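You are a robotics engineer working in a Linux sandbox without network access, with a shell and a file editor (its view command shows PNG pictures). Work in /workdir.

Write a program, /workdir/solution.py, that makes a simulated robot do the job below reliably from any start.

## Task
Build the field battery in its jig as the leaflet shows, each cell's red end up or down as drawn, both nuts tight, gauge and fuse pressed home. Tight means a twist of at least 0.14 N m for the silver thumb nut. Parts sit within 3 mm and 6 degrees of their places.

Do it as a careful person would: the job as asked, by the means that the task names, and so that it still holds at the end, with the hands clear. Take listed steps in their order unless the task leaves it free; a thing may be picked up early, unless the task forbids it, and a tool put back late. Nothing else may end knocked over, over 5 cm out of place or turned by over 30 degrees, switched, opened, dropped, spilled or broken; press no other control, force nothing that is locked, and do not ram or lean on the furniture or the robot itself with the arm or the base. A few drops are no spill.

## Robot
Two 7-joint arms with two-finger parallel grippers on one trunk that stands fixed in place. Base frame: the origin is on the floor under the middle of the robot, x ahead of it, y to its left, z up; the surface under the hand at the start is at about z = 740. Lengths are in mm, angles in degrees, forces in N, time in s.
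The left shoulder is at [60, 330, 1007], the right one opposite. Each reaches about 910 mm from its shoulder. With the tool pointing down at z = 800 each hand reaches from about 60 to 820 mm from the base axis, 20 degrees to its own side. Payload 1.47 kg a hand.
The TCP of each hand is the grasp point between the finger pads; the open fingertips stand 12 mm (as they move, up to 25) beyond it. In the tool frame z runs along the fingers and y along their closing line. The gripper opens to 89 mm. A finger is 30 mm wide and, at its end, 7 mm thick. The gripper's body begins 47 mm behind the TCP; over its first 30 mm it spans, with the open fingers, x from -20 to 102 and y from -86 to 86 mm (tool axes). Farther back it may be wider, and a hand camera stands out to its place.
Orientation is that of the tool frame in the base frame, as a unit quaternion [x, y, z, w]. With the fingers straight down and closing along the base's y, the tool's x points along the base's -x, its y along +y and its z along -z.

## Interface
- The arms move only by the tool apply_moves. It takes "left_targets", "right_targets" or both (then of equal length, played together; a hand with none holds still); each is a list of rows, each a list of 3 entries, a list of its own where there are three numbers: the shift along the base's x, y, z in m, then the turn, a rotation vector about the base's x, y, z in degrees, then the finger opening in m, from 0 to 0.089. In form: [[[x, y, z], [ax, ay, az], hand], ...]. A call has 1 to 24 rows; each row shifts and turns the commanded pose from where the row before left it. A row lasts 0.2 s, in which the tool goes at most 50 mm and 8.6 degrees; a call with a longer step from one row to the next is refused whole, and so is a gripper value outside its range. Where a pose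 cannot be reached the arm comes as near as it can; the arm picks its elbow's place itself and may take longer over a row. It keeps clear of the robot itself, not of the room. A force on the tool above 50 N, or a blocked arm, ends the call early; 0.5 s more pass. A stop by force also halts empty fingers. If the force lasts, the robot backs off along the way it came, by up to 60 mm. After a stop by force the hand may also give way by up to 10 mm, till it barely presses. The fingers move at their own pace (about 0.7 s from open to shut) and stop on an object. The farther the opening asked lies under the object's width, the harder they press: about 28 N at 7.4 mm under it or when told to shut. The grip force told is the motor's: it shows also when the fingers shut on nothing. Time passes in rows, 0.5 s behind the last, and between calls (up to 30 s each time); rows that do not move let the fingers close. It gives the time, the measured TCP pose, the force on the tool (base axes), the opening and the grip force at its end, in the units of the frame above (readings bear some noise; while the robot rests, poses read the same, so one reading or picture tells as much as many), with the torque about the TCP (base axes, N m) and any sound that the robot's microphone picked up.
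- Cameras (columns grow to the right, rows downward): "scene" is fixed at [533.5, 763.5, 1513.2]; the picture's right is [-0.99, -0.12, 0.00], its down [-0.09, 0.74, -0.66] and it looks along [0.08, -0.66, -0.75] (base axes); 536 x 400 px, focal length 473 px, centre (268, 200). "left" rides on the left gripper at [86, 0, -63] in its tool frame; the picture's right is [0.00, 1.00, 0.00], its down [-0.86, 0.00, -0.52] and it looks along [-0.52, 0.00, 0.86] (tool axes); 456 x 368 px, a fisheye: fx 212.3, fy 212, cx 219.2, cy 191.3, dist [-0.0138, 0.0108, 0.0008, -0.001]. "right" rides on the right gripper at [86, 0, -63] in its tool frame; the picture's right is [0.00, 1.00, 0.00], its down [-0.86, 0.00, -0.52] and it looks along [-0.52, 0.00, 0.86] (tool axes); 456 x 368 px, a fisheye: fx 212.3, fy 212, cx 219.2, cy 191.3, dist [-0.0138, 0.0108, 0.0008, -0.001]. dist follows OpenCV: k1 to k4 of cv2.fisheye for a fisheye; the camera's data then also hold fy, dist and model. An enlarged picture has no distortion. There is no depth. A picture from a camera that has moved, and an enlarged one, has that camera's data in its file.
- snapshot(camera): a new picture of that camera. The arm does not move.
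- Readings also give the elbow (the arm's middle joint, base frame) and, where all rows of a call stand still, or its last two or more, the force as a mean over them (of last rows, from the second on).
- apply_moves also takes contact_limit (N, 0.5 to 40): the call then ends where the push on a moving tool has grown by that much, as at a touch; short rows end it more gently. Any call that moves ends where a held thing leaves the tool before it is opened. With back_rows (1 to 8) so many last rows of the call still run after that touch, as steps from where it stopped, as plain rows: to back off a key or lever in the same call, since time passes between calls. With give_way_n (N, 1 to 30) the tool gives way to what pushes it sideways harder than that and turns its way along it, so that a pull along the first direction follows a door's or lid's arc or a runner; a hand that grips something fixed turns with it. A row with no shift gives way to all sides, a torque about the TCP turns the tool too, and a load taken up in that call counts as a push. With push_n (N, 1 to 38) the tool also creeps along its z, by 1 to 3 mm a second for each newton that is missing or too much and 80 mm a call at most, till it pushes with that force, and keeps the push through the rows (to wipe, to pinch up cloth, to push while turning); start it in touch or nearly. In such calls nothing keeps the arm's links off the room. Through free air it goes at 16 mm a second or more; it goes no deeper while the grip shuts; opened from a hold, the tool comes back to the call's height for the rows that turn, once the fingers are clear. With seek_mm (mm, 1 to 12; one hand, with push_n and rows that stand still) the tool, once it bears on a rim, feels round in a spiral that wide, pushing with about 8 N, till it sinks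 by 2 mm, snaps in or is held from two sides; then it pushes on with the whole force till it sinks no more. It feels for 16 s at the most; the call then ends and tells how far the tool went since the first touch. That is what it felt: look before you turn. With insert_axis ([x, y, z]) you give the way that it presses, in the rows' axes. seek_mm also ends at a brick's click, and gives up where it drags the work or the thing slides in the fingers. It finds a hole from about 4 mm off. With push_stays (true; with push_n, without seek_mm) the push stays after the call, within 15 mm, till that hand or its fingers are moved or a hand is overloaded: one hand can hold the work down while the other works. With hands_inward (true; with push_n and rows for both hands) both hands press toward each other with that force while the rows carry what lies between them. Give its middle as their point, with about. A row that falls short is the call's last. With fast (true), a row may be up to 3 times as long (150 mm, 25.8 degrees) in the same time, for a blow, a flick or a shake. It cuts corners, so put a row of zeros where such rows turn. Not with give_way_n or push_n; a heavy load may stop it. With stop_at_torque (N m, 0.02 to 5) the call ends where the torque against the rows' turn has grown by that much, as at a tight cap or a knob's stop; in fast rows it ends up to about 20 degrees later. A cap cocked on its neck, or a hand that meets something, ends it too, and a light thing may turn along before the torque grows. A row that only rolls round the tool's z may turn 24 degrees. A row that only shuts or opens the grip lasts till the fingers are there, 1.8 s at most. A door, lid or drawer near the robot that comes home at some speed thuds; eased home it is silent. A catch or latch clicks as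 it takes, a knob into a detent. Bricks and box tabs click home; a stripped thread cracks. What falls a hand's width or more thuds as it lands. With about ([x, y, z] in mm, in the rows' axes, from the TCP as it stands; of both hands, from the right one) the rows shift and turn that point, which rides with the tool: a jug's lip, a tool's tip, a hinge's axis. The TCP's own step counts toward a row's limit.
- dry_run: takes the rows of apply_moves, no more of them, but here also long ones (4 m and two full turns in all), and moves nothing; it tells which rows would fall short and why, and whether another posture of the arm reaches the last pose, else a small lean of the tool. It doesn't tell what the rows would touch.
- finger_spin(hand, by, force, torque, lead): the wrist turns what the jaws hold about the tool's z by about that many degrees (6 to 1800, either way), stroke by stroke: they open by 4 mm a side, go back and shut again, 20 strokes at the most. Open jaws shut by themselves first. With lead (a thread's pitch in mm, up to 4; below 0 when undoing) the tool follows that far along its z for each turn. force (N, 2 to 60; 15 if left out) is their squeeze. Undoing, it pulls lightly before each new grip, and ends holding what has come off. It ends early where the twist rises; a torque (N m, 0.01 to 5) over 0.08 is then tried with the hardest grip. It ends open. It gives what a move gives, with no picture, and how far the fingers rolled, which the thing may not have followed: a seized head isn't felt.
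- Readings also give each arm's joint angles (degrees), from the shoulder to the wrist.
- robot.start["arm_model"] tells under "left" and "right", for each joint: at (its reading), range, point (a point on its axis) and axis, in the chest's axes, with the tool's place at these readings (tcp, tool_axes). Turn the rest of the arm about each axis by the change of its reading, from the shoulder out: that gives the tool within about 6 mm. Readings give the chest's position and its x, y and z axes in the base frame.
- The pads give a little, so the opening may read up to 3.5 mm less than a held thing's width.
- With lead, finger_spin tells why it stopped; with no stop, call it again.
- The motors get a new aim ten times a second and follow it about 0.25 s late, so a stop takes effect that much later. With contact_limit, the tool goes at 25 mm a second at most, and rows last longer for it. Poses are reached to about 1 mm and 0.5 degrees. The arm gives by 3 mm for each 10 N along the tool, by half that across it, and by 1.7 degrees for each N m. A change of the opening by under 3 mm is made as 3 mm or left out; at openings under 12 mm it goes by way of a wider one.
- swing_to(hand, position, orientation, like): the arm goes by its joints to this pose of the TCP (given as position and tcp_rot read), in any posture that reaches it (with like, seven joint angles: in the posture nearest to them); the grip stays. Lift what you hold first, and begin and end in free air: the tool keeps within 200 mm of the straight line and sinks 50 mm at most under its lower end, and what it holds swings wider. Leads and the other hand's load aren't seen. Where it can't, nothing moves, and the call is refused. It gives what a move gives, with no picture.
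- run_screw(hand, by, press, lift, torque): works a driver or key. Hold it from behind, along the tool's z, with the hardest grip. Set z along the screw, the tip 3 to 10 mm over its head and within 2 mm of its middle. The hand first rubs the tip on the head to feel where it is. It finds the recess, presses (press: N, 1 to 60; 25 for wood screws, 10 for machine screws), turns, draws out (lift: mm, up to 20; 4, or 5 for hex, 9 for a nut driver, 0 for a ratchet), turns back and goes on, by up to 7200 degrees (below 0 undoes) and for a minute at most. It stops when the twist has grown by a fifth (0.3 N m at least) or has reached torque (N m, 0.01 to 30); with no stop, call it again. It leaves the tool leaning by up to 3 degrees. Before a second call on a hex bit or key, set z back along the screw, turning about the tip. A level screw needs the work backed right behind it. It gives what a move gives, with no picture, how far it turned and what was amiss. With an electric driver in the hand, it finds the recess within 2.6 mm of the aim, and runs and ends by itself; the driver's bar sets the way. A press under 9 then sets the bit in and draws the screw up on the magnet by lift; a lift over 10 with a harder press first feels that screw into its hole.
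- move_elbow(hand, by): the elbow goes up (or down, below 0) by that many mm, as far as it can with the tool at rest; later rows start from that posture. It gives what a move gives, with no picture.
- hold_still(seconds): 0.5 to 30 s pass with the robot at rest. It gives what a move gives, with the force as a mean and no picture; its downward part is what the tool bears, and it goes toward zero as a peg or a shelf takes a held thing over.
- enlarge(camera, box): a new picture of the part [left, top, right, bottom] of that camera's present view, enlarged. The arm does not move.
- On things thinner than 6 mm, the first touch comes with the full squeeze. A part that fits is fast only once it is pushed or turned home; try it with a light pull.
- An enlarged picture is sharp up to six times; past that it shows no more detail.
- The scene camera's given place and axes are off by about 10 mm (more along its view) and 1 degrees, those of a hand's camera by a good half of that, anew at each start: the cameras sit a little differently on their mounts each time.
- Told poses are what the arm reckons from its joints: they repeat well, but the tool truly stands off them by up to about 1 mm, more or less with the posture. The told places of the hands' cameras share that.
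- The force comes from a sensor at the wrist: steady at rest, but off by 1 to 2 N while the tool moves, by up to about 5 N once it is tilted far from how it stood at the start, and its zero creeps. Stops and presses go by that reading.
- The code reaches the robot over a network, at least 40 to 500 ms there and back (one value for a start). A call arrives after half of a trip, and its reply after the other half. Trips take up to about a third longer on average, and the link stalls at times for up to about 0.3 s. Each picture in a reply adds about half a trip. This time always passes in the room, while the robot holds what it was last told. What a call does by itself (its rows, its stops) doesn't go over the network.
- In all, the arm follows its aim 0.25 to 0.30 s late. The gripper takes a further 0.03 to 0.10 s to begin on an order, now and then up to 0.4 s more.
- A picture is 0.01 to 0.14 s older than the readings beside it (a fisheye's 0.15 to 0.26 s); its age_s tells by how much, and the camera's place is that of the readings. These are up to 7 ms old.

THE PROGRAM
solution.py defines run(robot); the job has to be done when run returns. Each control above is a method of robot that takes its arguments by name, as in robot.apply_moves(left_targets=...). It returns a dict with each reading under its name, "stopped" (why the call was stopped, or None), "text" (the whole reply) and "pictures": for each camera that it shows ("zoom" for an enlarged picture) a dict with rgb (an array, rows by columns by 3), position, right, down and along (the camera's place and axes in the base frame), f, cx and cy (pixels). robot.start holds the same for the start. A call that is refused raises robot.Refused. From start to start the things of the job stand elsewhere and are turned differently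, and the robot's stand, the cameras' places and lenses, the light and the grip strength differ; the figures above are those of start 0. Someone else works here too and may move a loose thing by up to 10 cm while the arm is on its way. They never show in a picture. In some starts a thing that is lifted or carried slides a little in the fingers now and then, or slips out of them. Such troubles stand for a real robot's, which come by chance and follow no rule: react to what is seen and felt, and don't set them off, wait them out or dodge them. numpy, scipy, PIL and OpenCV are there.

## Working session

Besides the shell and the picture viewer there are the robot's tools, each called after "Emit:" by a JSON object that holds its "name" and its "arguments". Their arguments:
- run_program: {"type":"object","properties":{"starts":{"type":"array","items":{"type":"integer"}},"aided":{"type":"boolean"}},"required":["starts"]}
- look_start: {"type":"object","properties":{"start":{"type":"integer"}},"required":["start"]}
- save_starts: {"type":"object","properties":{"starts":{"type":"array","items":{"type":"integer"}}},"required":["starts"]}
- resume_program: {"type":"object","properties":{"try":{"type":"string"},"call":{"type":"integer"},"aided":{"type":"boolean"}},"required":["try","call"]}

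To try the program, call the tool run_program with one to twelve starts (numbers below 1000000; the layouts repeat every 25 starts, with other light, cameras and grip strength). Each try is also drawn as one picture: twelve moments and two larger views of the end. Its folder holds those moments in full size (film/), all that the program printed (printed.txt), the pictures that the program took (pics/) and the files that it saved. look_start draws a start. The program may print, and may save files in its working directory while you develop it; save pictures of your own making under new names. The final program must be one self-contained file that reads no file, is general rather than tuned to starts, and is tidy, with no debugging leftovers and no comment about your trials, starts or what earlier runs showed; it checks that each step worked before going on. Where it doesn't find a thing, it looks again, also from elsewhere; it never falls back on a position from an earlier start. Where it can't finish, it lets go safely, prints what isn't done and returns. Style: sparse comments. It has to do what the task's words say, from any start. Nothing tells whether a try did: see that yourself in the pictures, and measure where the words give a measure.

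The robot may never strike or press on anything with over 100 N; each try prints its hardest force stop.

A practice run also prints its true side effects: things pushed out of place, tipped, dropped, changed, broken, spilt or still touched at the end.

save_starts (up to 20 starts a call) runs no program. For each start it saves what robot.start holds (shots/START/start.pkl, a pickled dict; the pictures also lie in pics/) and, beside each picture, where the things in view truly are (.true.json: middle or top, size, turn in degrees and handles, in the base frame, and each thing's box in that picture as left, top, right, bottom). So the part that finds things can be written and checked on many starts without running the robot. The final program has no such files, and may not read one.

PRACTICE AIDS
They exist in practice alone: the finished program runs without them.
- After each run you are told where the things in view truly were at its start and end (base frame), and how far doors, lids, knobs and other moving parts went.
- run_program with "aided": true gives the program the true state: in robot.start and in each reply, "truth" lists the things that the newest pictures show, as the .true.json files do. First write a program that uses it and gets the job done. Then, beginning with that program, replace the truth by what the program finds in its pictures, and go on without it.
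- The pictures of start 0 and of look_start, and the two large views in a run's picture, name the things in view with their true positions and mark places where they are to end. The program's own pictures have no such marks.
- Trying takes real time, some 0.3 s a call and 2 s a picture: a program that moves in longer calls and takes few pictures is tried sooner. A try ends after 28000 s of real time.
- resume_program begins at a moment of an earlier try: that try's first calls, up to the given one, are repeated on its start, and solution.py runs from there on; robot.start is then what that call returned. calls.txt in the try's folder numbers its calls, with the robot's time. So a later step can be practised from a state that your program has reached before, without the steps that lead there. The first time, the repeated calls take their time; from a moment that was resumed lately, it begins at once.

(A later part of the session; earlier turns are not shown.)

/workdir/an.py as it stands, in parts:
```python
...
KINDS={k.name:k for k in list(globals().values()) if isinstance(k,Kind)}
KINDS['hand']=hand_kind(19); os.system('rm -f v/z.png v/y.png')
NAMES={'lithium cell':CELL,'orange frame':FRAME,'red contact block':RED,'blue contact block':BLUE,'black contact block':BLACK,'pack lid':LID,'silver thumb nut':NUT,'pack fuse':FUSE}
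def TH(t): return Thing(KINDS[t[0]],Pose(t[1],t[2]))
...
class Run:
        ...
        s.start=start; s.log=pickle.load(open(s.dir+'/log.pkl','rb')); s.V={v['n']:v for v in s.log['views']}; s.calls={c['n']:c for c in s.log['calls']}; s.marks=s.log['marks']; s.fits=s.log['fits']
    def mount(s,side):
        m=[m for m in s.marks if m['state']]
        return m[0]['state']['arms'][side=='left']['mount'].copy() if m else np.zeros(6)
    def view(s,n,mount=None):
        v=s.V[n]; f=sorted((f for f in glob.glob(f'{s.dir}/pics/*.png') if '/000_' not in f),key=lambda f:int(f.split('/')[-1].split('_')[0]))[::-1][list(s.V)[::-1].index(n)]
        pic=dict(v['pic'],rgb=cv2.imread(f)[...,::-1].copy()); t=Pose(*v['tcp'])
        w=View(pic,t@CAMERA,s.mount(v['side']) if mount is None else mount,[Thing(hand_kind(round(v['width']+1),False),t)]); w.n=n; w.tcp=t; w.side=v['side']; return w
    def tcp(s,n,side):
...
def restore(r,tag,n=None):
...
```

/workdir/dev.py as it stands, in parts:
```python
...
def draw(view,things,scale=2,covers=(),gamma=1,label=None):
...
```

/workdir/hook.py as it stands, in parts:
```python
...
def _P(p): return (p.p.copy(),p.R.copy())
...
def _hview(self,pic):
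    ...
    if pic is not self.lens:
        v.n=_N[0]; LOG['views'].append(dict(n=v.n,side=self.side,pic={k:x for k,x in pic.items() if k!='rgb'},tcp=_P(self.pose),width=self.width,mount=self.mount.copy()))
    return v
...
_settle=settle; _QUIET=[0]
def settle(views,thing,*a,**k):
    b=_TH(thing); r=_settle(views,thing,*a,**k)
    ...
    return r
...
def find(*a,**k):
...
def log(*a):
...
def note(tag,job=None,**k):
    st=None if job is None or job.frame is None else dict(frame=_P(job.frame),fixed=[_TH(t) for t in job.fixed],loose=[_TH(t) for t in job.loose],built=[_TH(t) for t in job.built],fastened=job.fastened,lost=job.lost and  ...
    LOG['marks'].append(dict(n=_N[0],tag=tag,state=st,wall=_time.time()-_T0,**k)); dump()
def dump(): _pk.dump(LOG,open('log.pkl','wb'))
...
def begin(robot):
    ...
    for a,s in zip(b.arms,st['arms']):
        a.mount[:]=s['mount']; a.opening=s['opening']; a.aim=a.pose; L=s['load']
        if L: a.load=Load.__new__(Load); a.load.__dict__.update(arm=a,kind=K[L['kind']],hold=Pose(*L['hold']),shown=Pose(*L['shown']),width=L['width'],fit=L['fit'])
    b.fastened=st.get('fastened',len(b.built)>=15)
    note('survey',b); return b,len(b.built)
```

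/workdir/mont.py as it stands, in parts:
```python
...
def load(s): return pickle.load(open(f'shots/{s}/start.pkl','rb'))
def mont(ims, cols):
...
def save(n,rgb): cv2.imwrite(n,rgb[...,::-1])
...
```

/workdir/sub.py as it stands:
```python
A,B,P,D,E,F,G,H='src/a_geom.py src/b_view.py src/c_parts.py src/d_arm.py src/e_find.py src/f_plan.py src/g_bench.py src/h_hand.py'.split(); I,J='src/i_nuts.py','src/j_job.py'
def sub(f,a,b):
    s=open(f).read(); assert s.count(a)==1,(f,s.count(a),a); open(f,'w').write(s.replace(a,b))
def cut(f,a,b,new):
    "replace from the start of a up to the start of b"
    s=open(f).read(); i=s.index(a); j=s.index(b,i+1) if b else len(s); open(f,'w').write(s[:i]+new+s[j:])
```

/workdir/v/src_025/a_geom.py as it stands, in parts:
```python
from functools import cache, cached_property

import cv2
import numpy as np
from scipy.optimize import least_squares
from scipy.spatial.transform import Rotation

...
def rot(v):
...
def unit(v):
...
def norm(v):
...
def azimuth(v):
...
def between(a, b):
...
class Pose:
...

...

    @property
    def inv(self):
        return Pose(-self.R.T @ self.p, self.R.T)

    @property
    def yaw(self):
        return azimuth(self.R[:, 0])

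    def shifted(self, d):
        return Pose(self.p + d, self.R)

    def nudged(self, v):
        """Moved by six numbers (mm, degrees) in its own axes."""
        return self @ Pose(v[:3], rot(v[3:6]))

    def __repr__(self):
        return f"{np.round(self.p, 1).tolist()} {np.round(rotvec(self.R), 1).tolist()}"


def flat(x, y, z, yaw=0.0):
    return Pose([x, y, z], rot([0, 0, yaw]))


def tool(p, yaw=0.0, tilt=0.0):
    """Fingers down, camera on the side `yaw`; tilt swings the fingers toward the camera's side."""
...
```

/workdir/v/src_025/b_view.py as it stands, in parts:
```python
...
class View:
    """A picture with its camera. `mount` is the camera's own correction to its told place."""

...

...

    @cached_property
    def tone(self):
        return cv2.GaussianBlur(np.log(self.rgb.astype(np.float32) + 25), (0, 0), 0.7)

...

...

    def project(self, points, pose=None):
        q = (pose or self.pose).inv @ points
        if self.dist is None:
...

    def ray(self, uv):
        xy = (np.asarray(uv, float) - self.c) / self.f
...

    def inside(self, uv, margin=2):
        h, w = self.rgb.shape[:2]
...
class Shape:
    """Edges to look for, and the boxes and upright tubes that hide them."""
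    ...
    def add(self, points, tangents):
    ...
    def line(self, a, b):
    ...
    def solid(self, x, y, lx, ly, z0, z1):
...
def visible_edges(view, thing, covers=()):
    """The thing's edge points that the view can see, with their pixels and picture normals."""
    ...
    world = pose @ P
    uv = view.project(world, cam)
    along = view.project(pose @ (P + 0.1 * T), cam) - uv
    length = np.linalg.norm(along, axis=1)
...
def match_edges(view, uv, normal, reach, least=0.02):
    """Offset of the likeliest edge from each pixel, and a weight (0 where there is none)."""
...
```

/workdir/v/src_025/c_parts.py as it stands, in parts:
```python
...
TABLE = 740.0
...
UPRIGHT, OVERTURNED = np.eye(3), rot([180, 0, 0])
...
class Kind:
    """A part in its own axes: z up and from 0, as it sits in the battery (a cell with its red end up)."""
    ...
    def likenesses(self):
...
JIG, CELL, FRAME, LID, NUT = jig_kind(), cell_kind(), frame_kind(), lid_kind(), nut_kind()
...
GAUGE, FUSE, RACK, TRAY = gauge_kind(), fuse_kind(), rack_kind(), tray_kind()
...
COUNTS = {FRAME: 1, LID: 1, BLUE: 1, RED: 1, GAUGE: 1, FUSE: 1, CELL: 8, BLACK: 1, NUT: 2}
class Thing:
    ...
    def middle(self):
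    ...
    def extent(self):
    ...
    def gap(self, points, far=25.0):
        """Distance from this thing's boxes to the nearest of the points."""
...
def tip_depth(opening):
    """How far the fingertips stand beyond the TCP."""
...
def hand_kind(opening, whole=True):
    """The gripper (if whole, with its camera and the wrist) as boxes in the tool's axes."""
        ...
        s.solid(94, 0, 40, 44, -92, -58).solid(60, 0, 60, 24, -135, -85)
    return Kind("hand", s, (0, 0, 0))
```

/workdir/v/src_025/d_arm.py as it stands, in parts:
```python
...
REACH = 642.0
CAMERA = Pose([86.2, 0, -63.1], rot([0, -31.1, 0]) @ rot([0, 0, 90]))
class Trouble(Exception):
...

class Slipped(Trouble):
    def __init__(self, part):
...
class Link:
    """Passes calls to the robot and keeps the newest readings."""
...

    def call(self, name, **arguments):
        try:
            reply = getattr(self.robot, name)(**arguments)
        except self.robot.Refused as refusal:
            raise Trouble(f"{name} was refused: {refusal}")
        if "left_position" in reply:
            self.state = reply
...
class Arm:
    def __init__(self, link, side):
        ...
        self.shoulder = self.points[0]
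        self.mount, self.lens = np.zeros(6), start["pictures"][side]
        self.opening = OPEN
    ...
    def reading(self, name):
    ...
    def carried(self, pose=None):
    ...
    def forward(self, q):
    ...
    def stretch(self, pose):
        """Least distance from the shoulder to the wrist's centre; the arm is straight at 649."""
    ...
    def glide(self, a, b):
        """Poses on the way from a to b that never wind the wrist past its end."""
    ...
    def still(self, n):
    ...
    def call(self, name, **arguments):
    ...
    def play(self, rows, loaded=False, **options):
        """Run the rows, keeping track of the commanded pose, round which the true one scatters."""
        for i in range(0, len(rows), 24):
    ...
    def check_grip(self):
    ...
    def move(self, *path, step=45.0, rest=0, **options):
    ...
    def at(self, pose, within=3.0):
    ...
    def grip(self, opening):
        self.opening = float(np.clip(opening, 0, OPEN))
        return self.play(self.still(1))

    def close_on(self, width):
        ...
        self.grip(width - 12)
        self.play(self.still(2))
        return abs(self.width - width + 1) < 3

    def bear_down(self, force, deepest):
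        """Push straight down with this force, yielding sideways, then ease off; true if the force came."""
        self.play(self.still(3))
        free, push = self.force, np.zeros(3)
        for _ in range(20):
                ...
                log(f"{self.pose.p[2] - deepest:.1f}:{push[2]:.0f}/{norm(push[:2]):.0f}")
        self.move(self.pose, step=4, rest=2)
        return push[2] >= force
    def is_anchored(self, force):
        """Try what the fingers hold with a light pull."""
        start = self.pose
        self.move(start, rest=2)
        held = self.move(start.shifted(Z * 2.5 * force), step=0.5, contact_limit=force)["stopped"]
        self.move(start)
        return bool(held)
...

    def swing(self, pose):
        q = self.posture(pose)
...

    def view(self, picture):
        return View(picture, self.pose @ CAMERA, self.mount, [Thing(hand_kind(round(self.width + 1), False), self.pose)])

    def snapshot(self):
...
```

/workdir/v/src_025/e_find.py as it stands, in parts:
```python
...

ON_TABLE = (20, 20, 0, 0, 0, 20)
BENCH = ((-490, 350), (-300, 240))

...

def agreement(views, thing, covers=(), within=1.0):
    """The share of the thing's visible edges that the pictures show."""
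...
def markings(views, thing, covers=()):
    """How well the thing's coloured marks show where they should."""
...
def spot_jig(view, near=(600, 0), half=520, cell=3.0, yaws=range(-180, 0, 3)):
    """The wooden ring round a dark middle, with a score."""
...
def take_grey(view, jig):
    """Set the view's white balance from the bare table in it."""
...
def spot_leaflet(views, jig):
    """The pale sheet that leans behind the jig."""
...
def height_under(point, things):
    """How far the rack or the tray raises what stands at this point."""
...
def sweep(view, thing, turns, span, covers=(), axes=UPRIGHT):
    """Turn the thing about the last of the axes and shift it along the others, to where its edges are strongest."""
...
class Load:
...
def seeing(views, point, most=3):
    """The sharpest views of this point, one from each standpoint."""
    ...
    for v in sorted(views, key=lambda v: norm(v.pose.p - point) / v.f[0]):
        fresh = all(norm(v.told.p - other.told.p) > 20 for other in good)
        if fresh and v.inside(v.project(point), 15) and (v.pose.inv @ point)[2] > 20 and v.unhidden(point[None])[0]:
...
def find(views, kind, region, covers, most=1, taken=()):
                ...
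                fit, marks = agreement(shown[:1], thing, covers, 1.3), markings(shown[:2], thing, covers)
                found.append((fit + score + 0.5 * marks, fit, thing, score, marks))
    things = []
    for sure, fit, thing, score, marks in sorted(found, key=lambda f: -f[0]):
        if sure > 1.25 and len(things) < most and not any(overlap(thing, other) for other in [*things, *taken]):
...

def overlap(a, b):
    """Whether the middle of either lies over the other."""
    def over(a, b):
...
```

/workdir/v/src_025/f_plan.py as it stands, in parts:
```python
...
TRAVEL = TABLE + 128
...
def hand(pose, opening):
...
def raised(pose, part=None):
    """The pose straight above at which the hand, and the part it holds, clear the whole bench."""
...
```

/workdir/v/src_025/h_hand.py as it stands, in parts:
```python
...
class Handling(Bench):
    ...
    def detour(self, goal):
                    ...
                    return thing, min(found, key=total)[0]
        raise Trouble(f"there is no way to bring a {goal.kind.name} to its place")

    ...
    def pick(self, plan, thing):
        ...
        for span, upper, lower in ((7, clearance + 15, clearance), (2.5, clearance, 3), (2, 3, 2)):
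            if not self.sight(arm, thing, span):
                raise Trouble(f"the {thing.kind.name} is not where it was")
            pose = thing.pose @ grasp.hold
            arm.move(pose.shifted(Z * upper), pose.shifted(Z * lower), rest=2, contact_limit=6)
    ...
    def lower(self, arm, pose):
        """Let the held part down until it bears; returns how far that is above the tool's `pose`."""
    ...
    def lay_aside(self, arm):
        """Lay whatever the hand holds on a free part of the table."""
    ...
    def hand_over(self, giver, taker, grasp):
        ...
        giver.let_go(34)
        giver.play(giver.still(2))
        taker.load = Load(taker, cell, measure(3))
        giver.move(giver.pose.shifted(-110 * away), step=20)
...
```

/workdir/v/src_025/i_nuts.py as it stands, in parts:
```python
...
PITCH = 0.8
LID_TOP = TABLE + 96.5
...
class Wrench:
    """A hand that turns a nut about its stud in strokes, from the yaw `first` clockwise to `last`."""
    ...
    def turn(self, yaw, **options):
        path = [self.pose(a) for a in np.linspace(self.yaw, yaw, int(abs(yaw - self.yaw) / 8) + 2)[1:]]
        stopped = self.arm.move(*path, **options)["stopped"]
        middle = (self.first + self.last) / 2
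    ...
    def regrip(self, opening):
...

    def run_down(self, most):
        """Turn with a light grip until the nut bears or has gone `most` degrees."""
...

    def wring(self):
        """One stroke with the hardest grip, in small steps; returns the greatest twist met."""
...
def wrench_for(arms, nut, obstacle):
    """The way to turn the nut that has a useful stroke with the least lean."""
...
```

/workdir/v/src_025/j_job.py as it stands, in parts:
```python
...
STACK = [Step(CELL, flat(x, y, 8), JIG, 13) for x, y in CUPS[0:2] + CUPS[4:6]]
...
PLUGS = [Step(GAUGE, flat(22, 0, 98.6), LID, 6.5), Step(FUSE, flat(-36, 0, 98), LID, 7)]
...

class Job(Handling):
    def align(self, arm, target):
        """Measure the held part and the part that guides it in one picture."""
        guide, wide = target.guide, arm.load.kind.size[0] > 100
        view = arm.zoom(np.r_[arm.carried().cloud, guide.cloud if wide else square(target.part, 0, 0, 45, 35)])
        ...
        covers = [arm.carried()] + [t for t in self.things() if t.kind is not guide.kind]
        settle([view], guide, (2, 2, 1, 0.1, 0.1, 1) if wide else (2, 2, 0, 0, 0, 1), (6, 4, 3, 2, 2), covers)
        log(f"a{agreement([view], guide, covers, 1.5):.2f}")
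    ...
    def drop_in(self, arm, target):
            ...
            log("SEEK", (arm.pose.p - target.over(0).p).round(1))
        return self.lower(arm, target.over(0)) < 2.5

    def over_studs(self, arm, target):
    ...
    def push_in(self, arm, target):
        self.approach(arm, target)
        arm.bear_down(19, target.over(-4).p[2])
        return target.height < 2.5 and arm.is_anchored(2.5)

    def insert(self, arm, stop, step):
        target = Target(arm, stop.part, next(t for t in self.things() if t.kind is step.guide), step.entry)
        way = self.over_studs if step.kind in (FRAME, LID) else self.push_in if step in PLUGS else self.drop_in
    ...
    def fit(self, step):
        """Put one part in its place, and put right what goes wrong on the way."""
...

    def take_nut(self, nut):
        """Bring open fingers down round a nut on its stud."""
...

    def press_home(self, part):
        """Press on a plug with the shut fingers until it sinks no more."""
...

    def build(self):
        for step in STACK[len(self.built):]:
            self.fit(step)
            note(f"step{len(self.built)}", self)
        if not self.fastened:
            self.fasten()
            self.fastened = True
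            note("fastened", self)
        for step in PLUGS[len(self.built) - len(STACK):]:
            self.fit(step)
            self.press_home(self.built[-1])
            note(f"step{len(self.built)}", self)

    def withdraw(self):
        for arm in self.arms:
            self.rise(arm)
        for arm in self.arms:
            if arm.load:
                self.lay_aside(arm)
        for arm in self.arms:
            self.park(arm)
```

```bash
cd /workdir && cat > /tmp/e1.py <<'EOF'
from sub import *
# geometry / view
sub(A,"from functools import cache, cached_property\n","from contextlib import suppress\nfrom functools import cache, cached_property\n")
sub(A,"from scipy.optimize import least_squares\n","")
cut(B,'    """A picture with its camera.','    @cached_property\n    def tone','''    """A picture, the pose of its camera, and the fingers that hide a part of it."""

    def __init__(self, pic, pose, fingers):
        self.rgb, self.pose, self.fingers = pic["rgb"], pose, fingers
        self.f = np.array([pic["f"], pic.get("fy", pic["f"])], float)
        self.c = np.array([pic["cx"], pic["cy"]], float) - 0.5
        self.dist = pic["dist"] if pic.get("model") == "fisheye" else None
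        self.grey = np.full(3, 110.0)

''')
sub(B,"def project(self, points, pose=None):\n        q = (pose or self.pose).inv @ points","def project(self, points):\n        q = self.pose.inv @ points")
sub(B,"view.project(world, cam)","view.project(world)")
sub(B,"view.project(pose @ (P + 0.1 * T), cam)","view.project(pose @ (P + 0.1 * T))")
s=open(B).read(); i=s.index("    def ray(self"); j=s.index("    def inside(self"); open('v/ray.py','w').write("class _V:\n"+s[i:j]+"View.ray=_V.ray; View.at_height=_V.at_height\n"); open(B,'w').write(s[:i]+s[j:])
# parts
sub(P,'''    return Kind("hand", s, (0, 0, 0))''','''    return Kind("hand", s, (0, 0, 0))


def fingers_kind(opening):
    """The edges of the fingertips that the hand's camera sees."""
    s, w, t = Shape(1.0), opening / 2, tip_depth(opening)
    for j in (-1, 1):
        s.solid(0, j * (w + 4), 28, 5, t - 38, t - 3)
        s.line([-14.5, j * w, t - 6], [-14.5, j * w, t - 35]).line([-11, j * w, t - 1.4], [13, j * w, t - 1.4])
        s.line([15.9, j * (w + 7), t - 3], [15.9, j * (w + 7), t - 15])
        for z in (t - 2.45, t - 39.8):
            s.line([15.9, j * (w + 3), z], [15.9, j * (w + 6.4), z])
    return Kind("fingers", s, (0, 0, 0))''')
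# arm
sub(D,'self.mount, self.lens = np.zeros(6), start["pictures"][side]','self.camera, self.lens = CAMERA, start["pictures"][side]')
sub(D,"View(picture, self.pose @ CAMERA, self.mount, [","View(picture, self.pose @ self.camera, [")
sub(D,'''    def call(self, name, **arguments):
        reply = self.link.call(name, hand=self.side, **arguments)
        self.aim = self.pose
        return reply

''','')
sub(D,'''        """Run the rows, keeping track of the commanded pose, round which the true one scatters."""''','''        """Run the rows and keep track of the commanded pose; a loaded arm does not stand at it."""''')
sub(D,"        return self.play(self.still(1))\n","        self.play(self.still(1), loaded=True)\n")
sub(D,"        self.play(self.still(2))\n        return abs(self.width","        self.play(self.still(2), loaded=True)\n        return abs(self.width")
sub(D,"        self.play(self.still(3))\n        free, push","        self.play(self.still(3), loaded=True)\n        free, push")
sub(D,"self.move(self.pose, step=4, rest=2)","self.move(self.pose, step=4, rest=2, loaded=True)")
sub(D,"self.move(start, rest=2)","self.move(start, rest=2, loaded=True)")
sub(D,'step=0.5, contact_limit=force)["stopped"]\n        self.move(start)','step=0.5, loaded=True, contact_limit=force)["stopped"]\n        self.move(start, loaded=True)')
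cut(D,"    def swing(self, pose):","    def view(self",'''    def swing_way(self, posture):
        """The tool's poses as the joints go straight to this posture."""
        now = self.reading("joint angles")
        return [self.forward(now + s * (posture - now))[0] for s in np.linspace(0, 1, 25)]

    def swing(self, pose, posture):
        self.link.call("swing_to", hand=self.side, position=pose.p.tolist(),
                       orientation=Rotation.from_matrix(pose.R).as_quat().tolist(), like=posture.tolist())
        self.aim = self.pose
        self.check_grip()

''')
# find
cut(E,"def settle(","def agreement(",'''def settle(views, thing, slack, reaches=(6, 4, 3, 2, 2), covers=(), axes=UPRIGHT):
    """Fit the thing's pose to the edges in the views; `slack` is how far it may be off along and about `axes`."""
    start, pivot = thing.pose, Pose(thing.middle, axes)
    x, free = np.zeros(6), np.flatnonzero(slack)

    def placed(x):
        return pivot.nudged(x * slack) @ pivot.inv @ start

    for reach in reaches:
        matches, weights = [], []
        for view in views:
            P, uv, normal = visible_edges(view, thing, covers)
            if len(P):
                offset, weight = match_edges(view, uv, normal, reach)
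                matches.append((view, P, uv + normal * offset[:, None], normal))
                weights.append(weight)
        if not matches:
            break

        def misfit(x):
            return np.concatenate([((v.project(placed(x) @ P) - uv) * n).sum(1) for v, P, uv, n in matches])

        e, step = misfit(x), np.zeros(len(free))
        J = np.array([(misfit(x + 1e-3 * np.eye(6)[i]) - e) / 1e-3 for i in free]).T
        for _ in range(6):
            w = 0.3 * np.concatenate(weights) / (1 + ((e + J @ step) / (0.3 * reach)) ** 2)
            step = -np.linalg.solve(J.T @ (J * w[:, None]) + np.eye(len(free)), J.T @ (w * e) + x[free])
        x[free] += step
        thing.pose = placed(x)
    return thing


''')
sub(E,"ON_TABLE = (20, 20, 0, 0, 0, 20)\n","")
sub(E,"norm(v.told.p - other.told.p)","norm(v.pose.p - other.pose.p)")
sub(E,'''                found.append((fit + score + 0.5 * marks, fit, thing, score, marks))
''','''                found.append((fit + score + 0.5 * marks, thing, shown))
''')
cut(E,"    for sure, fit, thing, score, marks in","def overlap",'''    for sure, thing, shown in sorted(found, key=lambda f: -f[0]):
        if sure > 1.25 and len(things) < most and not any(overlap(thing, other) for other in [*things, *taken]):
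            log(f"{kind.name[:3]}{sure:.2f}")
            level = TABLE + height_under(thing.middle, covers) + thing.extent[2] / 2
            sight = shown[0].pose.p - thing.middle
            thing.pose = thing.pose.shifted(sight / sight[2] * (level - thing.middle[2]))
            things.append(thing)
    return things


def other_way_round(view, thing, covers):
    """The thing with its ends exchanged, if the view shows it so; else None."""
    kind = thing.kind
    turn = rot([0, 0, 180]) if kind.turns == 1 else OVERTURNED
    turned = Thing(kind, thing.pose @ Pose(kind.patch[0] - turn @ kind.patch[0], turn))
    settle([view], turned, (2, 2, 0, 0, 0, 2), (4, 3, 2), covers)
    as_is, reversed_ = (agreement([view], t, covers, 1.5) + markings([view], t, covers) for t in (thing, turned))
    log(f"r{as_is - reversed_:.2f}")
    return turned if reversed_ > as_is + 0.1 else None


''')
EOF
python /tmp/e1.py && cat > src/g_bench.py <<'EOF'

# ---------------------------------------------------------------- knowing the bench

SPOTS = ((0, -180), (220, -160), (220, 80), (-210, -170), (-380, -110), (-290, 90))


def facing(arm, eye, target):
    """A tool pose whose camera looks at the target from `eye`, or from as near to it as the arm gets."""
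    for _ in range(40):
        d = unit(target - eye)
        R = rot(unit(np.cross(-Z, d)) * between(-Z, d)) @ tool(eye, azimuth(eye - arm.shoulder), 20).R
        pose = Pose(eye - R @ CAMERA.p, R)
        if 280 < arm.stretch(pose) < REACH - 25:
            break
        eye = eye + 15 * unit((eye - arm.shoulder) * [1, 1, 0]) * np.sign(400 - arm.stretch(pose))
    return pose


def square(frame, x, y, half_x, half_y, heights=(0,)):
    return frame @ [[x + i * half_x, y + j * half_y, z] for i in (-1, 1) for j in (-1, 1) for z in heights]


def calibrate(arm):
    """Learn where the camera truly sits from its view of the open fingers; true if they show clearly."""
    kind, tcp, slack = fingers_kind(arm.width), arm.pose, (5, 5, 5, 1, 1, 1)
    views = [arm.zoom(tcp @ points) for points in (kind.cloud, *kind.shape.solids)]
    for view in views:
        view.fingers = []
    camera = views[0].pose
    rough = [sweep(views[0], Thing(kind, tcp.shifted(depth * camera.R[:, 2])), [0], 12, (), camera.R) for depth in range(-8, 9, 4)]
    fingers = max(rough, key=lambda f: agreement(views[:1], settle(views[:1], f, slack, (6, 4, 3, 2), (), tcp.R)))
    settle(views, fingers, slack, axes=tcp.R)
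    log("cal", round(agreement(views, fingers), 2), CAMERA.inv @ fingers.pose.inv @ camera)
    if agreement(views, fingers) < 0.75:
        return False
    arm.camera = fingers.pose.inv @ camera
    return True


def parking_place(arm):
    return tool([250, arm.sign * 600, 1050], arm.sign * 50)


class Bench:
    """Where everything stands, and the ways of the two arms between it."""

    def __init__(self, robot):
        self.link = Link(robot)
        self.arms = [Arm(self.link, "right"), Arm(self.link, "left")]
        self.frame = self.jig = self.leaflet = self.lost = None
        self.fixed, self.loose, self.built = [], [], []

    def other(self, arm):
        return self.arms[arm is self.arms[0]]

    def handiest(self, point):
        return min(self.arms, key=lambda arm: abs(norm((point - arm.shoulder)[:2]) - 500))

    def things(self, but=None):
        return [t for t in self.fixed + self.built + self.loose if t is not but]

    def clear(self, arm, path, margin):
        """Whether the hand and its load keep away from the leaflet and the other hand along the path."""
        other = self.other(arm)
        cloud = np.concatenate([t.cloud for t in (self.leaflet, hand(other.pose, other.width)) if t])
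        moving = [hand(pose, arm.width) for pose in path] + [arm.carried(pose) for pose in path if arm.load]
        return all(thing.gap(cloud) >= margin for thing in moving)

    def headroom(self, arm, pose):
        return min(t.bottom for t in [hand(pose, 20)] + ([arm.carried(pose)] if arm.load else [])) - TRAVEL

    def above(self, arm, pose, headroom=0.0):
        return pose.shifted(Z * max(0.0, headroom - self.headroom(arm, pose)))

    def drawn_back(self, arm, pose, by):
        return pose.shifted(by * (0.4 * Z - unit(self.frame.R[:, 1] + unit((pose.p - arm.shoulder) * [1, 1, 0]))))

    def rise(self, arm):
        top = self.above(arm, arm.pose)
        if not arm.at(top, 1):
            arm.move(top, step=20)

    def glide_over(self, arm, goal):
        """Go by rows, round the leaflet and the other hand."""
        for first, last in ((0, 0), (70, 0), (0, 70), (70, 70), (140, 140), (210, 210), (-70, -70)):
            stops = [arm.pose, self.drawn_back(arm, arm.pose, first), self.drawn_back(arm, goal, last), goal]
            legs = [arm.glide(a, b) for a, b, wanted in zip(stops, stops[1:], (first, True, last)) if wanted]
            path = [self.above(arm, pose) for leg in legs for pose in leg]
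            if all(map(arm.within_reach, path[:-1])) and self.clear(arm, path[:-1], 8):
                return arm.move(*path, goal, rest=2)

    def swing_over(self, arm, goal):
        """Go by the joints, well above the bench, which also brings the elbow up."""
        def aloft(pose):
            poses = [self.drawn_back(arm, self.above(arm, pose, 60), by) for by in (0, 70, 150)]
            return [p for p in poses if 260 < arm.stretch(p) < REACH - 10]

        for start in aloft(arm.pose):
            if not arm.at(start):
                arm.move(start)
            for end in aloft(goal):
                posture = arm.posture(end)
                way = [] if posture is None else arm.swing_way(posture)
                if way and min(self.headroom(arm, pose) for pose in way) > 20 and self.clear(arm, way, 24):
                    try:
                        arm.swing(end, posture)
                    except Refusal:
                        log("REFUSED")
                        continue
                    return arm.move(goal, rest=2)
        log("NOSWING")

    def travel(self, arm, goal, alone=True):
        """Go over the bench to a pose in free air."""
        if alone:
            self.park(self.other(arm))
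        self.rise(arm)
        ways = [self.glide_over, self.swing_over]
        if any(norm(p.p - parking_place(arm).p) < 10 or between(p.R[:, 2], -Z) > 75 for p in (arm.pose, goal)):
            ways.reverse()
        for way in ways:
            way(arm, goal)
            if arm.at(goal):
                return
        raise Trouble(f"the {arm.side} hand does not get to its place")

    def park(self, arm):
        if not arm.at(parking_place(arm), 10):
            self.travel(arm, parking_place(arm), False)

    def hover(self, arm, x, y, z, tilt):
        pose = tool([x, arm.sign * y, z], 0, tilt)
        with suppress(Refusal):
            arm.swing(pose, arm.posture(pose))
        arm.play(arm.still(4))

    def calibrate_cameras(self):
        for arm in self.arms:
            for x, y in ((520, 250), (420, 400), (560, 150)):
                self.hover(arm, x, y, 1000, 50)
                if calibrate(arm):
                    break
            else:
                raise Trouble(f"the {arm.side} camera does not show its fingers clearly")

    def look_from(self, arm, eye, target):
        """Turn the camera on the target, as far as the arm gets there."""
        pose = facing(arm, self.frame @ eye, self.frame @ target)
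        if arm.posture(pose) is not None:
            with suppress(Trouble):
                self.travel(arm, pose)

    def find_jig(self):
        """Set the bench's frame on the jig; returns close views of it and wide ones round it."""
        for x, y in ((420, 300), (480, 150), (330, 480)):
            for arm in self.arms:
                self.hover(arm, x, y, 1080, 31)
            score, rough = max((spot_jig(arm.snapshot()) for arm in self.arms), key=lambda f: f[0])
            log("jig", round(score, 2))
            if score < 0.18:
                continue
            self.frame, arm, views, wide = rough, self.handiest(rough.p), [], []
            for aside in (130, 0, -130):
                self.look_from(arm, (aside, -110, 270), (0, 0, 0))
                views.append(arm.zoom(square(rough, 0, 0, 120, 50, (0, 60))))
                wide += [arm.snapshot()] if aside else []
            jig = Thing(JIG, spot_jig(views[1], rough.p, 60, 1.5, rough.yaw + np.arange(-8, 9))[1])
            self.frame = settle(views, jig, (5, 5, 0, 0, 0, 2), (8, 6, 4, 3, 3, 3)).pose
            log(round(agreement(views, jig, (), 2), 2), self.frame)
            if agreement(views, jig, (), 2) > 0.55:
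                return [take_grey(view, self.frame) for view in views], [take_grey(view, self.frame) for view in wide]
        raise Trouble("no jig is to be seen")

    def bench_views(self, spots, aside=0.0):
        """Pictures of spots on the bench, each from above and aslant."""
        views = []
        for arm in sorted(self.arms, key=lambda arm: arm.at(parking_place(arm), 10)):
            for x, y in (spot for spot in spots if self.handiest(self.frame @ [*spot, 0]) is arm):
                for eye in ((x + aside, y - 70, 340), (x - np.copysign(190, x) + aside, y - 130 - abs(aside), 300)):
                    self.look_from(arm, eye, (x, y, 0))
                    views.append(take_grey(arm.zoom(square(self.frame, x, y, 150, 125), 0), self.frame))
        return views

    def survey(self):
        self.calibrate_cameras()
        views, wide = self.find_jig()
        self.jig = max((Thing(JIG, self.frame @ turn) for turn in JIG.likenesses()), key=lambda jig: markings(views, jig))
        self.leaflet = spot_leaflet(wide, self.frame)
        self.fixed = [self.jig, self.leaflet]
        views += self.bench_views(SPOTS)
        for kind in (RACK, TRAY):
            self.fixed += find(views, kind, (self.frame, *BENCH), self.fixed, 1, [self.jig])
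        for kind in COUNTS:
            self.take_stock(views, kind)
        self.search()

    def missing(self, kind):
        return COUNTS[kind] - sum(t.kind is kind for t in self.loose + self.built)

    def take_stock(self, views, kind, region=BENCH):
        """Look in the views for those of this kind that are not accounted for."""
        if self.missing(kind):
            self.loose += find(views, kind, (self.frame, *region), self.fixed + self.built, self.missing(kind),
                               [self.jig] + self.loose)

    def search(self):
        """Go over the whole bench again, from other places, while any part is missing."""
        for aside in (60, -60):
            if any(map(self.missing, COUNTS)):
                log("\nsearch")
                views, self.loose = self.bench_views(SPOTS, aside), []
                for kind in COUNTS:
                    self.take_stock(views, kind)

    def look_round(self, thing):
        """Look for a thing round the place where it was last."""
        x, y, _ = self.frame.inv @ thing.middle
        half = 125 + thing.kind.size.max() / 2
        self.take_stock(self.bench_views([(x, y)]), thing.kind, ((x - half, x + half), (y - half, y + half)))
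EOF
cat > /tmp/e2.py <<'EOF'
from sub import *
sub(D,'''class Slipped(Trouble):''','''class Refusal(Trouble):
    pass


class Slipped(Trouble):''')
sub(D,'raise Trouble(f"{name} was refused','raise Refusal(f"{name} was refused')
sub(H,'''            if not self.sight(arm, thing, span):
                raise Trouble(f"the {thing.kind.name} is not where it was")
''','''            view = self.sight(arm, thing, span)
            if not view:
                raise Trouble(f"the {thing.kind.name} is not where it was")
            turned = span > 5 and thing.kind in (CELL, GAUGE, FUSE) and other_way_round(view, thing, self.things())
            if turned:
                self.loose.append(turned)
                self.lost = None
                raise Trouble(f"the {thing.kind.name} lies the other way round")
''')
sub(H,'''        raise Trouble(f"there is no way to bring a''','''        self.loose = [t for t in self.loose if t.kind is not goal.kind]
        raise Trouble(f"there is no way to bring a''')
sub(H,"        giver.play(giver.still(2))\n","        giver.play(giver.still(2), loaded=True)\n")
# nuts
sub(I,'''        stopped = self.arm.move(*path, **options)["stopped"]''','''        stopped = self.arm.move(*path, loaded=self.arm.opening < NUT.size[0], **options)["stopped"]''')
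cut(I,"    def run_down(self","    def wring",'''    @property
    def is_down(self):
        """Whether the nut has had about the turns that bring it down on the lid."""
        return self.nut.pose.p[2] < LID_TOP + 1.5

    def run_down(self, most):
        """Turn with a light grip until the nut bears or has gone `most` degrees."""
        turned, snags = 0.0, 0
        while turned < most - 1:
            self.regrip(NUT.size[0] - 5)
            stopped = self.turn(max(self.last, self.first + turned - most), stop_at_torque=0.09)
            turned += self.first - self.yaw
            self.nut.pose.p[2] = max(LID_TOP, self.nut.pose.p[2] - PITCH * (self.first - self.yaw) / 360)
            log(f"{self.first - self.yaw:.0f}{'!' if stopped else ''}/{norm(self.arm.force):.0f}")
            if stopped and self.is_down:
                break
            snags = snags + 1 if stopped else 0
            if snags > 2:
                raise Trouble("a nut sticks on its stud")
        log("ran", round(turned))

''')
# job
sub(J,'''        settle([view], guide, (2, 2, 1, 0.1''','''        sweep(view, guide, [0], 2.5, covers)
        settle([view], guide, (2, 2, 1, 0.1''')
sub(J,"return self.lower(arm, target.over(0)) < 2.5\n","return self.lower(arm, target.over(0)) < target.entry / 2\n")
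sub(J,'''        arm.bear_down(19, target.over(-4).p[2])
''','''        arm.bear_down(19, target.over(-4).p[2])
        if target.height > target.entry - 2.5:
            arm.play(arm.still(2), push_n=19, seek_mm=2, insert_axis=[0, 0, -1])
            log("SEEK", (arm.pose.p - target.over(0).p).round(1))
''')
cut(J,"    def take_nut(self","    def press_home",'''    def work_nut(self, nut, actions):
        """Bring the fingers down round a nut on its stud and turn it as the actions say."""
        wrench = wrench_for(self.arms, nut, self.leaflet.cloud)
        arm = wrench.arm
        log("\\nnut", arm.side, round(between(wrench.hold.R[:, 2], -Z)), round(wrench.first - wrench.last))
        arm.opening = 34
        self.travel(arm, raised(wrench.pose(wrench.yaw)))
        try:
            for height, span in ((19, 3), (0, 2)):
                if not self.sight(arm, nut, span):
                    raise Trouble("a nut is not on its stud")
                if arm.move(wrench.pose(wrench.yaw).shifted(Z * height), rest=2, contact_limit=5)["stopped"]:
                    raise Trouble("something is in the way to a nut")
            try:
                for action in actions:
                    action(wrench)
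            finally:
                arm.grip(34)
                wrench.turn((wrench.first + wrench.last) / 2)
        finally:
            self.rise(arm)

    def fasten(self):
        """Draw the nuts down in turn, as one alone would tip the lid up."""
        a, b = (thing for thing in self.built if thing.kind is NUT)
        for nut, actions in ((a, [Wrench.start]), (b, [Wrench.run_down]), (a, [Wrench.run_down, Wrench.tighten]),
                             (b, [Wrench.tighten]), (a, [Wrench.tighten])):
            for tries_left in (2, 1, 0):
                place = nut.pose.p.copy()
                try:
                    self.work_nut(nut, actions)
                    break
                except Trouble as trouble:
                    log("\\nTROUBLE", trouble)
                    nut.pose.p[:2] = place[:2]
                    if not tries_left:
                        raise

''')
sub(I,"    def run_down(self, most):","    def run_down(self, most=8 * 360):")
sub(I,"    def wring(self):",'''    def start(self):
        """Turn the nut well onto its thread, short of the lid."""
        height = self.nut.pose.p[2]
        self.run_down((height - LID_TOP - 1) / PITCH * 360)
        if not self.arm.is_anchored(2):
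            self.nut.pose.p[2] = height
            raise Trouble("a nut does not catch its thread")

    def wring(self):''')
cut(J,"    def build(self):",None,'''    def build(self):
        for step in STACK[len(self.built):]:
            self.fit(step)
            self.done += 1
            note(f"step{len(self.built)}", self)
        if self.done == len(STACK):
            self.fasten()
            self.done += 1
            note("fastened", self)
        for step in PLUGS[len(self.built) - len(STACK):]:
            self.fit(step)
            self.press_home(self.built[-1])
            self.done += 1
            note(f"step{len(self.built)}", self)

    def withdraw(self):
        """Lay down what the hands still hold and take them clear."""
        for arm in self.arms:
            with suppress(Trouble):
                self.rise(arm)
        for arm in self.arms:
            if arm.load:
                with suppress(Trouble):
                    self.lay_aside(arm)
        for arm in self.arms:
            if self.frame:
                with suppress(Trouble):
                    self.park(arm)
''')
sub(J,'''class Job(Handling):
''','''class Job(Handling):
    done = 0

''')
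s=open('hook.py').read()
s=s.replace("mount=self.mount.copy()))","camera=_P(self.camera)))").replace("fastened=job.fastened","done=job.done").replace("mount=a.mount.copy()","camera=_P(a.camera)").replace("a.mount[:]=s['mount']","a.camera=Pose(*s['camera'])").replace("b.fastened=st.get('fastened',len(b.built)>=15)","b.done=st['done']")
open('hook.py','w').write(s)
s=open('an.py').read()
s=s.replace("KINDS['hand']=hand_kind(19);","exec(open('/workdir/v/ray.py').read()); KINDS['hand']=hand_kind(19); KINDS['fingers']=fingers_kind(88.8);")
s=s.replace('''    def mount(s,side):
        m=[m for m in s.marks if m['state']]
        return m[0]['state']['arms'][side=='left']['mount'].copy() if m else np.zeros(6)
    def view(s,n,mount=None):''','''    def view(s,n,camera=None):''')
s=s.replace("t@CAMERA,s.mount(v['side']) if mount is None else mount,","t@(camera or (Pose(*v['camera']) if 'camera' in v else CAMERA.nudged(v['mount']))),")
s=s.replace("a.mount[:]=s['mount'];","a.camera=Pose(*s['camera']) if 'camera' in s else CAMERA.nudged(s['mount']);")
open('an.py','w').write(s)
EOF
python /tmp/e2.py && cat > t22.py <<'EOF'
from an import *
class FA:
    def __init__(s,V): s.V=list(V); s.pose=V[0].tcp; s.width=88.8
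    def zoom(s,p): return s.V.pop(0)
CAM={}
for s in(7,21):
    r=Run(26,s)
    for side in('right','left'):
        a=FA([r.view(n,CAMERA) for n,v in r.V.items() if v['side']==side and v['width']>80]); t=time.time(); print(calibrate(a),round(time.time()-t,1)); CAM[s,side]=a.camera
pickle.dump({k:(v.p,v.R) for k,v in CAM.items()},open('v/cam.pkl','wb'))
# gauge height by triangulation
r=Run(25,21); F=[f for f in r.fits if f['after'][0]=='gauge' and tuple(f['slack'] or ())==(5,5,0,0,0,5)]
print([f['views'] for f in F])
for k in range(0,len(F),4):
    G=F[k:k+3]; V=[r.view(f['views'][0],CAM[21,r.V[f['views'][0]]['side']]) for f in G]; t=TH(G[-1]['after'])
    sweep(V[0],t,[0],3); settle(V,t,(3,3,3,0,0,3),(8,6,6,4,3,2)); print(t.pose, agreement(V,t))
EOF
python t22.py
```

```text
cal 0.98 [-6.4, -0.4, -5.8] [0.3, -0.6, -0.2] True 0.1
cal 0.98 [2.7, 0.4, 3.4] [-0.4, -0.4, -0.1] True 0.1
cal 0.98 [-4.6, -3.8, -6.0] [-0.1, -0.6, -0.3] True 0.1
cal 0.98 [-1.9, -1.8, -1.5] [-0.6, -0.1, 0.1] True 0.1
[[673], [675], [677], [682], [695], [697], [699], [704], [777], [779], [781], [786], [857], [859], [861], [866], [937], [939], [941], [946], [1026], [1028], [1030], [1035], [1107], [1109], [1111], [1116]]
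[706.8, -161.3, 736.4] [0.0, 0.0, 130.7] 0.6674791907282116
[547.0, -4.3, 738.7] [0.0, 0.0, 179.4] 0.607745503914998
[546.2, -2.8, 738.5] [-0.0, -0.0, -136.1] 0.5337408136584939
[546.6, -1.8, 738.4] [-0.0, -0.0, -134.4] 0.6333582957085537
[547.6, -2.7, 738.6] [-0.0, -0.0, -134.5] 0.6885558944408626
[546.7, -2.9, 738.3] [-0.0, -0.0, -135.6] 0.5435859775788724
[547.2, -2.7, 739.2] [-0.0, -0.0, -135.0] 0.6066360256082679
```

```bash
cd /workdir && cat > t23.py <<'EOF'
from an import *
CAM={k:Pose(*v) for k,v in pickle.load(open('v/cam.pkl','rb')).items()}
r=Run(25,21); F=[f for f in r.fits if f['after'][0]=='gauge' and tuple(f['slack'] or ())==(5,5,0,0,0,5)]
ims=[]
for k in (0,8):
    G=F[k:k+3]; V=[r.view(f['views'][0],CAM[21,r.V[f['views'][0]]['side']]) for f in G]; t=TH(G[-1]['after'])
    sweep(V[0],t,[0],3); settle(V,t,(3,3,3,0,0,3),(8,6,6,4,3,2)); print(t.pose, [round(agreement([v],t),2) for v in V])
    ims+=[draw(v,[t],1,gamma=.7) for v in V]
save('v/z.png',mont(ims,3))
EOF
python t23.py; grep -h -i gauge runs/025_start8/printed.txt | head -3; python - <<'E'
import json,glob
for f in sorted(glob.glob('/workdir/shots/0/pics/*.true.json')):
    print([ (t['name'],t.get('centre'),t.get('size')) for t in json.load(open(f))['things'] if 'cell' not in t['name']])
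E
```

```text
[706.8, -161.3, 736.4] [0.0, 0.0, 130.7] [0.62, 0.71, 0.66]
[546.2, -2.8, 738.5] [-0.0, -0.0, -136.1] [0.56, 0.43, 0.59]
[('orange frame', [573.0, 91.0, 749.0], [189.0, 58.0, 18.0]), ('red contact block', [580.0, -56.0, 747.0], [23.0, 52.0, 14.0]), ('blue contact block', [560.0, -175.0, 747.0], [59.0, 52.0, 14.0]), ('black contact block', [386.0, -144.0, 747.0], [23.0, 52.0, 14.0]), ('pack lid', [478.0, 65.0, 749.0], [196.0, 44.0, 18.0]), ('silver thumb nut', [657.0, 218.0, 746.0], [22.0, 21.0, 12.0]), ('silver thumb nut', [604.0, 417.0, 746.0], [22.0, 21.0, 12.0]), ('pack fuse', [494.0, -72.0, 743.0], [19.0, 6.0, 20.0])]
[('orange frame', [573.0, 91.0, 749.0], [189.0, 58.0, 18.0]), ('red contact block', [580.0, -56.0, 747.0], [23.0, 52.0, 14.0]), ('blue contact block', [560.0, -175.0, 747.0], [59.0, 52.0, 14.0]), ('black contact block', [386.0, -144.0, 747.0], [23.0, 52.0, 14.0]), ('pack lid', [478.0, 65.0, 749.0], [196.0, 44.0, 18.0]), ('silver thumb nut', [657.0, 218.0, 746.0], [22.0, 21.0, 12.0]), ('silver thumb nut', [604.0, 417.0, 746.0], [22.0, 21.0, 12.0]), ('pack fuse', [494.0, -72.0, 743.0], [19.0, 6.0, 20.0])]
[('orange frame', [573.0, 91.0, 749.0], [189.0, 58.0, 18.0]), ('red contact block', [580.0, -56.0, 747.0], [23.0, 52.0, 14.0]), ('blue contact block', [560.0, -175.0, 747.0], [59.0, 52.0, 14.0]), ('black contact block', [386.0, -144.0, 747.0], [23.0, 52.0, 14.0]), ('pack lid', [478.0, 65.0, 749.0], [196.0, 44.0, 18.0]), ('silver thumb nut', [657.0, 218.0, 746.0], [22.0, 21.0, 12.0]), ('silver thumb nut', [604.0, 417.0, 746.0], [22.0, 21.0, 12.0]), ('pack fuse', [494.0, -72.0, 743.0], [19.0, 6.0, 20.0])]
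```

View /workdir/v/z.png

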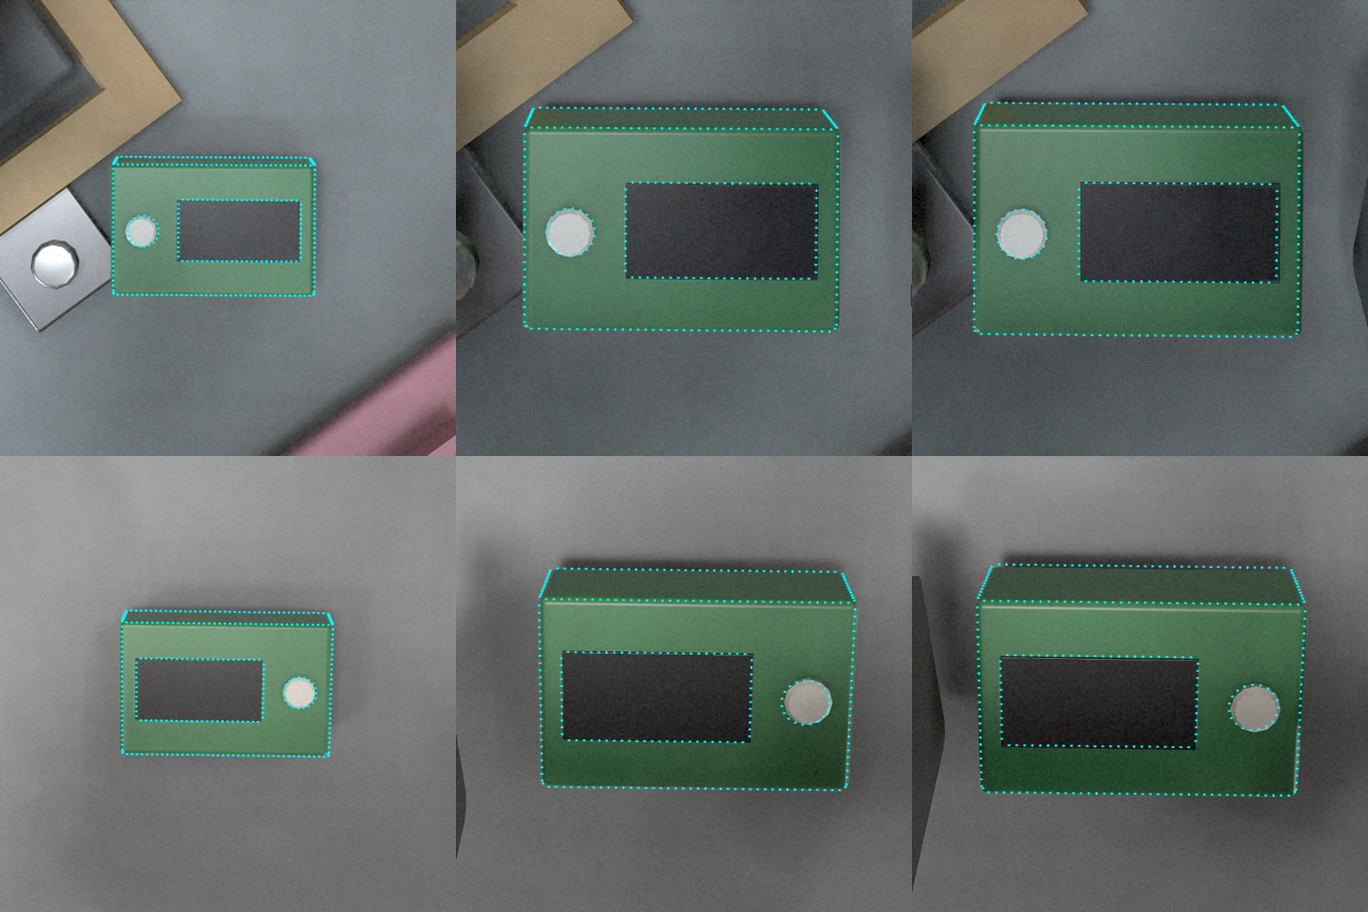

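```bash
cd /workdir && cat > t24.py <<'EOF'
from an import *
from scipy.optimize import least_squares
CAM={k:Pose(*v) for k,v in pickle.load(open('v/cam.pkl','rb')).items()}
def gk(p):
    L,W,zt,zb,dx,dL,dW,dz,lx,lr,lz=p
    s=Shape(1.0); n=20
    def rect(x,y,z,lx,ly):
        c=[np.array([x+i*lx/2,y+j*ly/2,z]) for i,j in((1,1),(-1,1),(-1,-1),(1,-1))]
        for k in range(4): s.add(c[k-1]+(c[k]-c[k-1])*np.linspace(.1,.9,n)[:,None],unit(c[k]-c[k-1]))
    rect(0,0,zt,L,W); rect(0,0,zb,L,W); rect(dx,0,dz,dL,dW); a=np.arange(20)*np.pi/10
    s.add(np.c_[lx+lr*np.cos(a),lr*np.sin(a),lz+0*a],np.c_[-np.sin(a),np.cos(a),0*a]); s.solid(0,0,L,W,zb,zt)
    return Kind('g',s,(L,W,zt))
def fit(sets):
    p=np.array([40,26,17,5,-5.1,24.3,12.2,17.4,14,3.05,18.4]); poses=[]
    for V,t in sets:
        t=Thing(gk(p),flat(*t.pose.p[:2],TABLE,t.pose.yaw)); sweep(V[0],t,[0],3); settle(V,t,(3,3,0,0,0,3),(8,6,6,4)); poses+=[*t.pose.p[:2],t.pose.yaw]
    x=np.r_[p,poses]
    for reach in(8,6,5,4,4):
        M=[]; K=gk(x[:11])
        for i,(V,_) in enumerate(sets):
            q=x[11+3*i:14+3*i]; t=Thing(K,flat(q[0],q[1],TABLE,q[2]))
            for v in V:
                P,uv,n=visible_edges(v,t); o,w=match_edges(v,uv,n,reach); idx=[np.argmin(np.linalg.norm(K.shape.points-a,axis=1)) for a in P]
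                M.append((i,v,idx,uv+n*o[:,None],n,w))
        def f(x):
            K=gk(x[:11]); return np.concatenate([w*((v.project(flat(*x[11+3*i:13+3*i],TABLE,x[13+3*i])@K.shape.points[idx])-uv)*n).sum(1) for i,v,idx,uv,n,w in M])
        s=least_squares(f,x,loss='soft_l1',max_nfev=8); x=s.x
    print(x[:11],np.abs(s.fun).mean())
r=Run(25,21); F=[f for f in r.fits if f['after'][0]=='gauge' and tuple(f['slack'] or ())==(5,5,0,0,0,5)]
sets=[([r.view(f['views'][0],CAM[21,r.V[f['views'][0]]['side']]) for f in F[k:k+3]],TH(F[k+2]['after'])) for k in range(0,len(F),4)]
print([ (s[0][0].side,round(between(s[0][0].tcp.R[:,2],-Z))) for s in sets])
for s in sets[:3]: fit([s])
fit(sets[1:])
for st in(7,21):
    r=Run(25,st); b=restore(r,'survey'); t=[t for t in b.loose if t.kind is GAUGE][0]
    V=[r.view(n,CAM[st,v['side']]) for n,v in r.V.items() if n<r.marks[0]['n'] and v['pic'].get('model')!='fisheye']; V=seeing(V,t.middle,5); print(len(V)); fit([(V,t)])
EOF
python t24.py
```

```text
[('right', 30), ('left', 20), ('left', 20), ('left', 20), ('left', 20), ('left', 20), ('left', 20)]
[   40.55    25.53    14.54     0.22  3067.59 -1572.49 -5268.28   -65.65    14.31     3.07    15.25] 0.696986353573199
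[40.16 25.28 17.51  4.71 -5.07 24.4  12.34 17.6  14.21  3.07 18.35] 0.41416642766148154
[39.45 25.14 18.05  5.3  -4.96 24.2  12.28 18.18 14.24  3.03 19.08] 0.7603145686878893
[39.79 25.13 18.    5.25 -5.01 24.22 12.31 18.13 14.19  3.02 19.01] 0.617462131888571
5
[38.89 25.37 18.27  6.9  -5.15 23.89 12.02 19.06 13.8   2.86 20.13] 0.46481288753855077
5
[    39.41     25.72     17.95      1.79     -4.9      23.94     11.83     19.05 -74674.45 257890.43 216887.71] 0.7267714526325508
```

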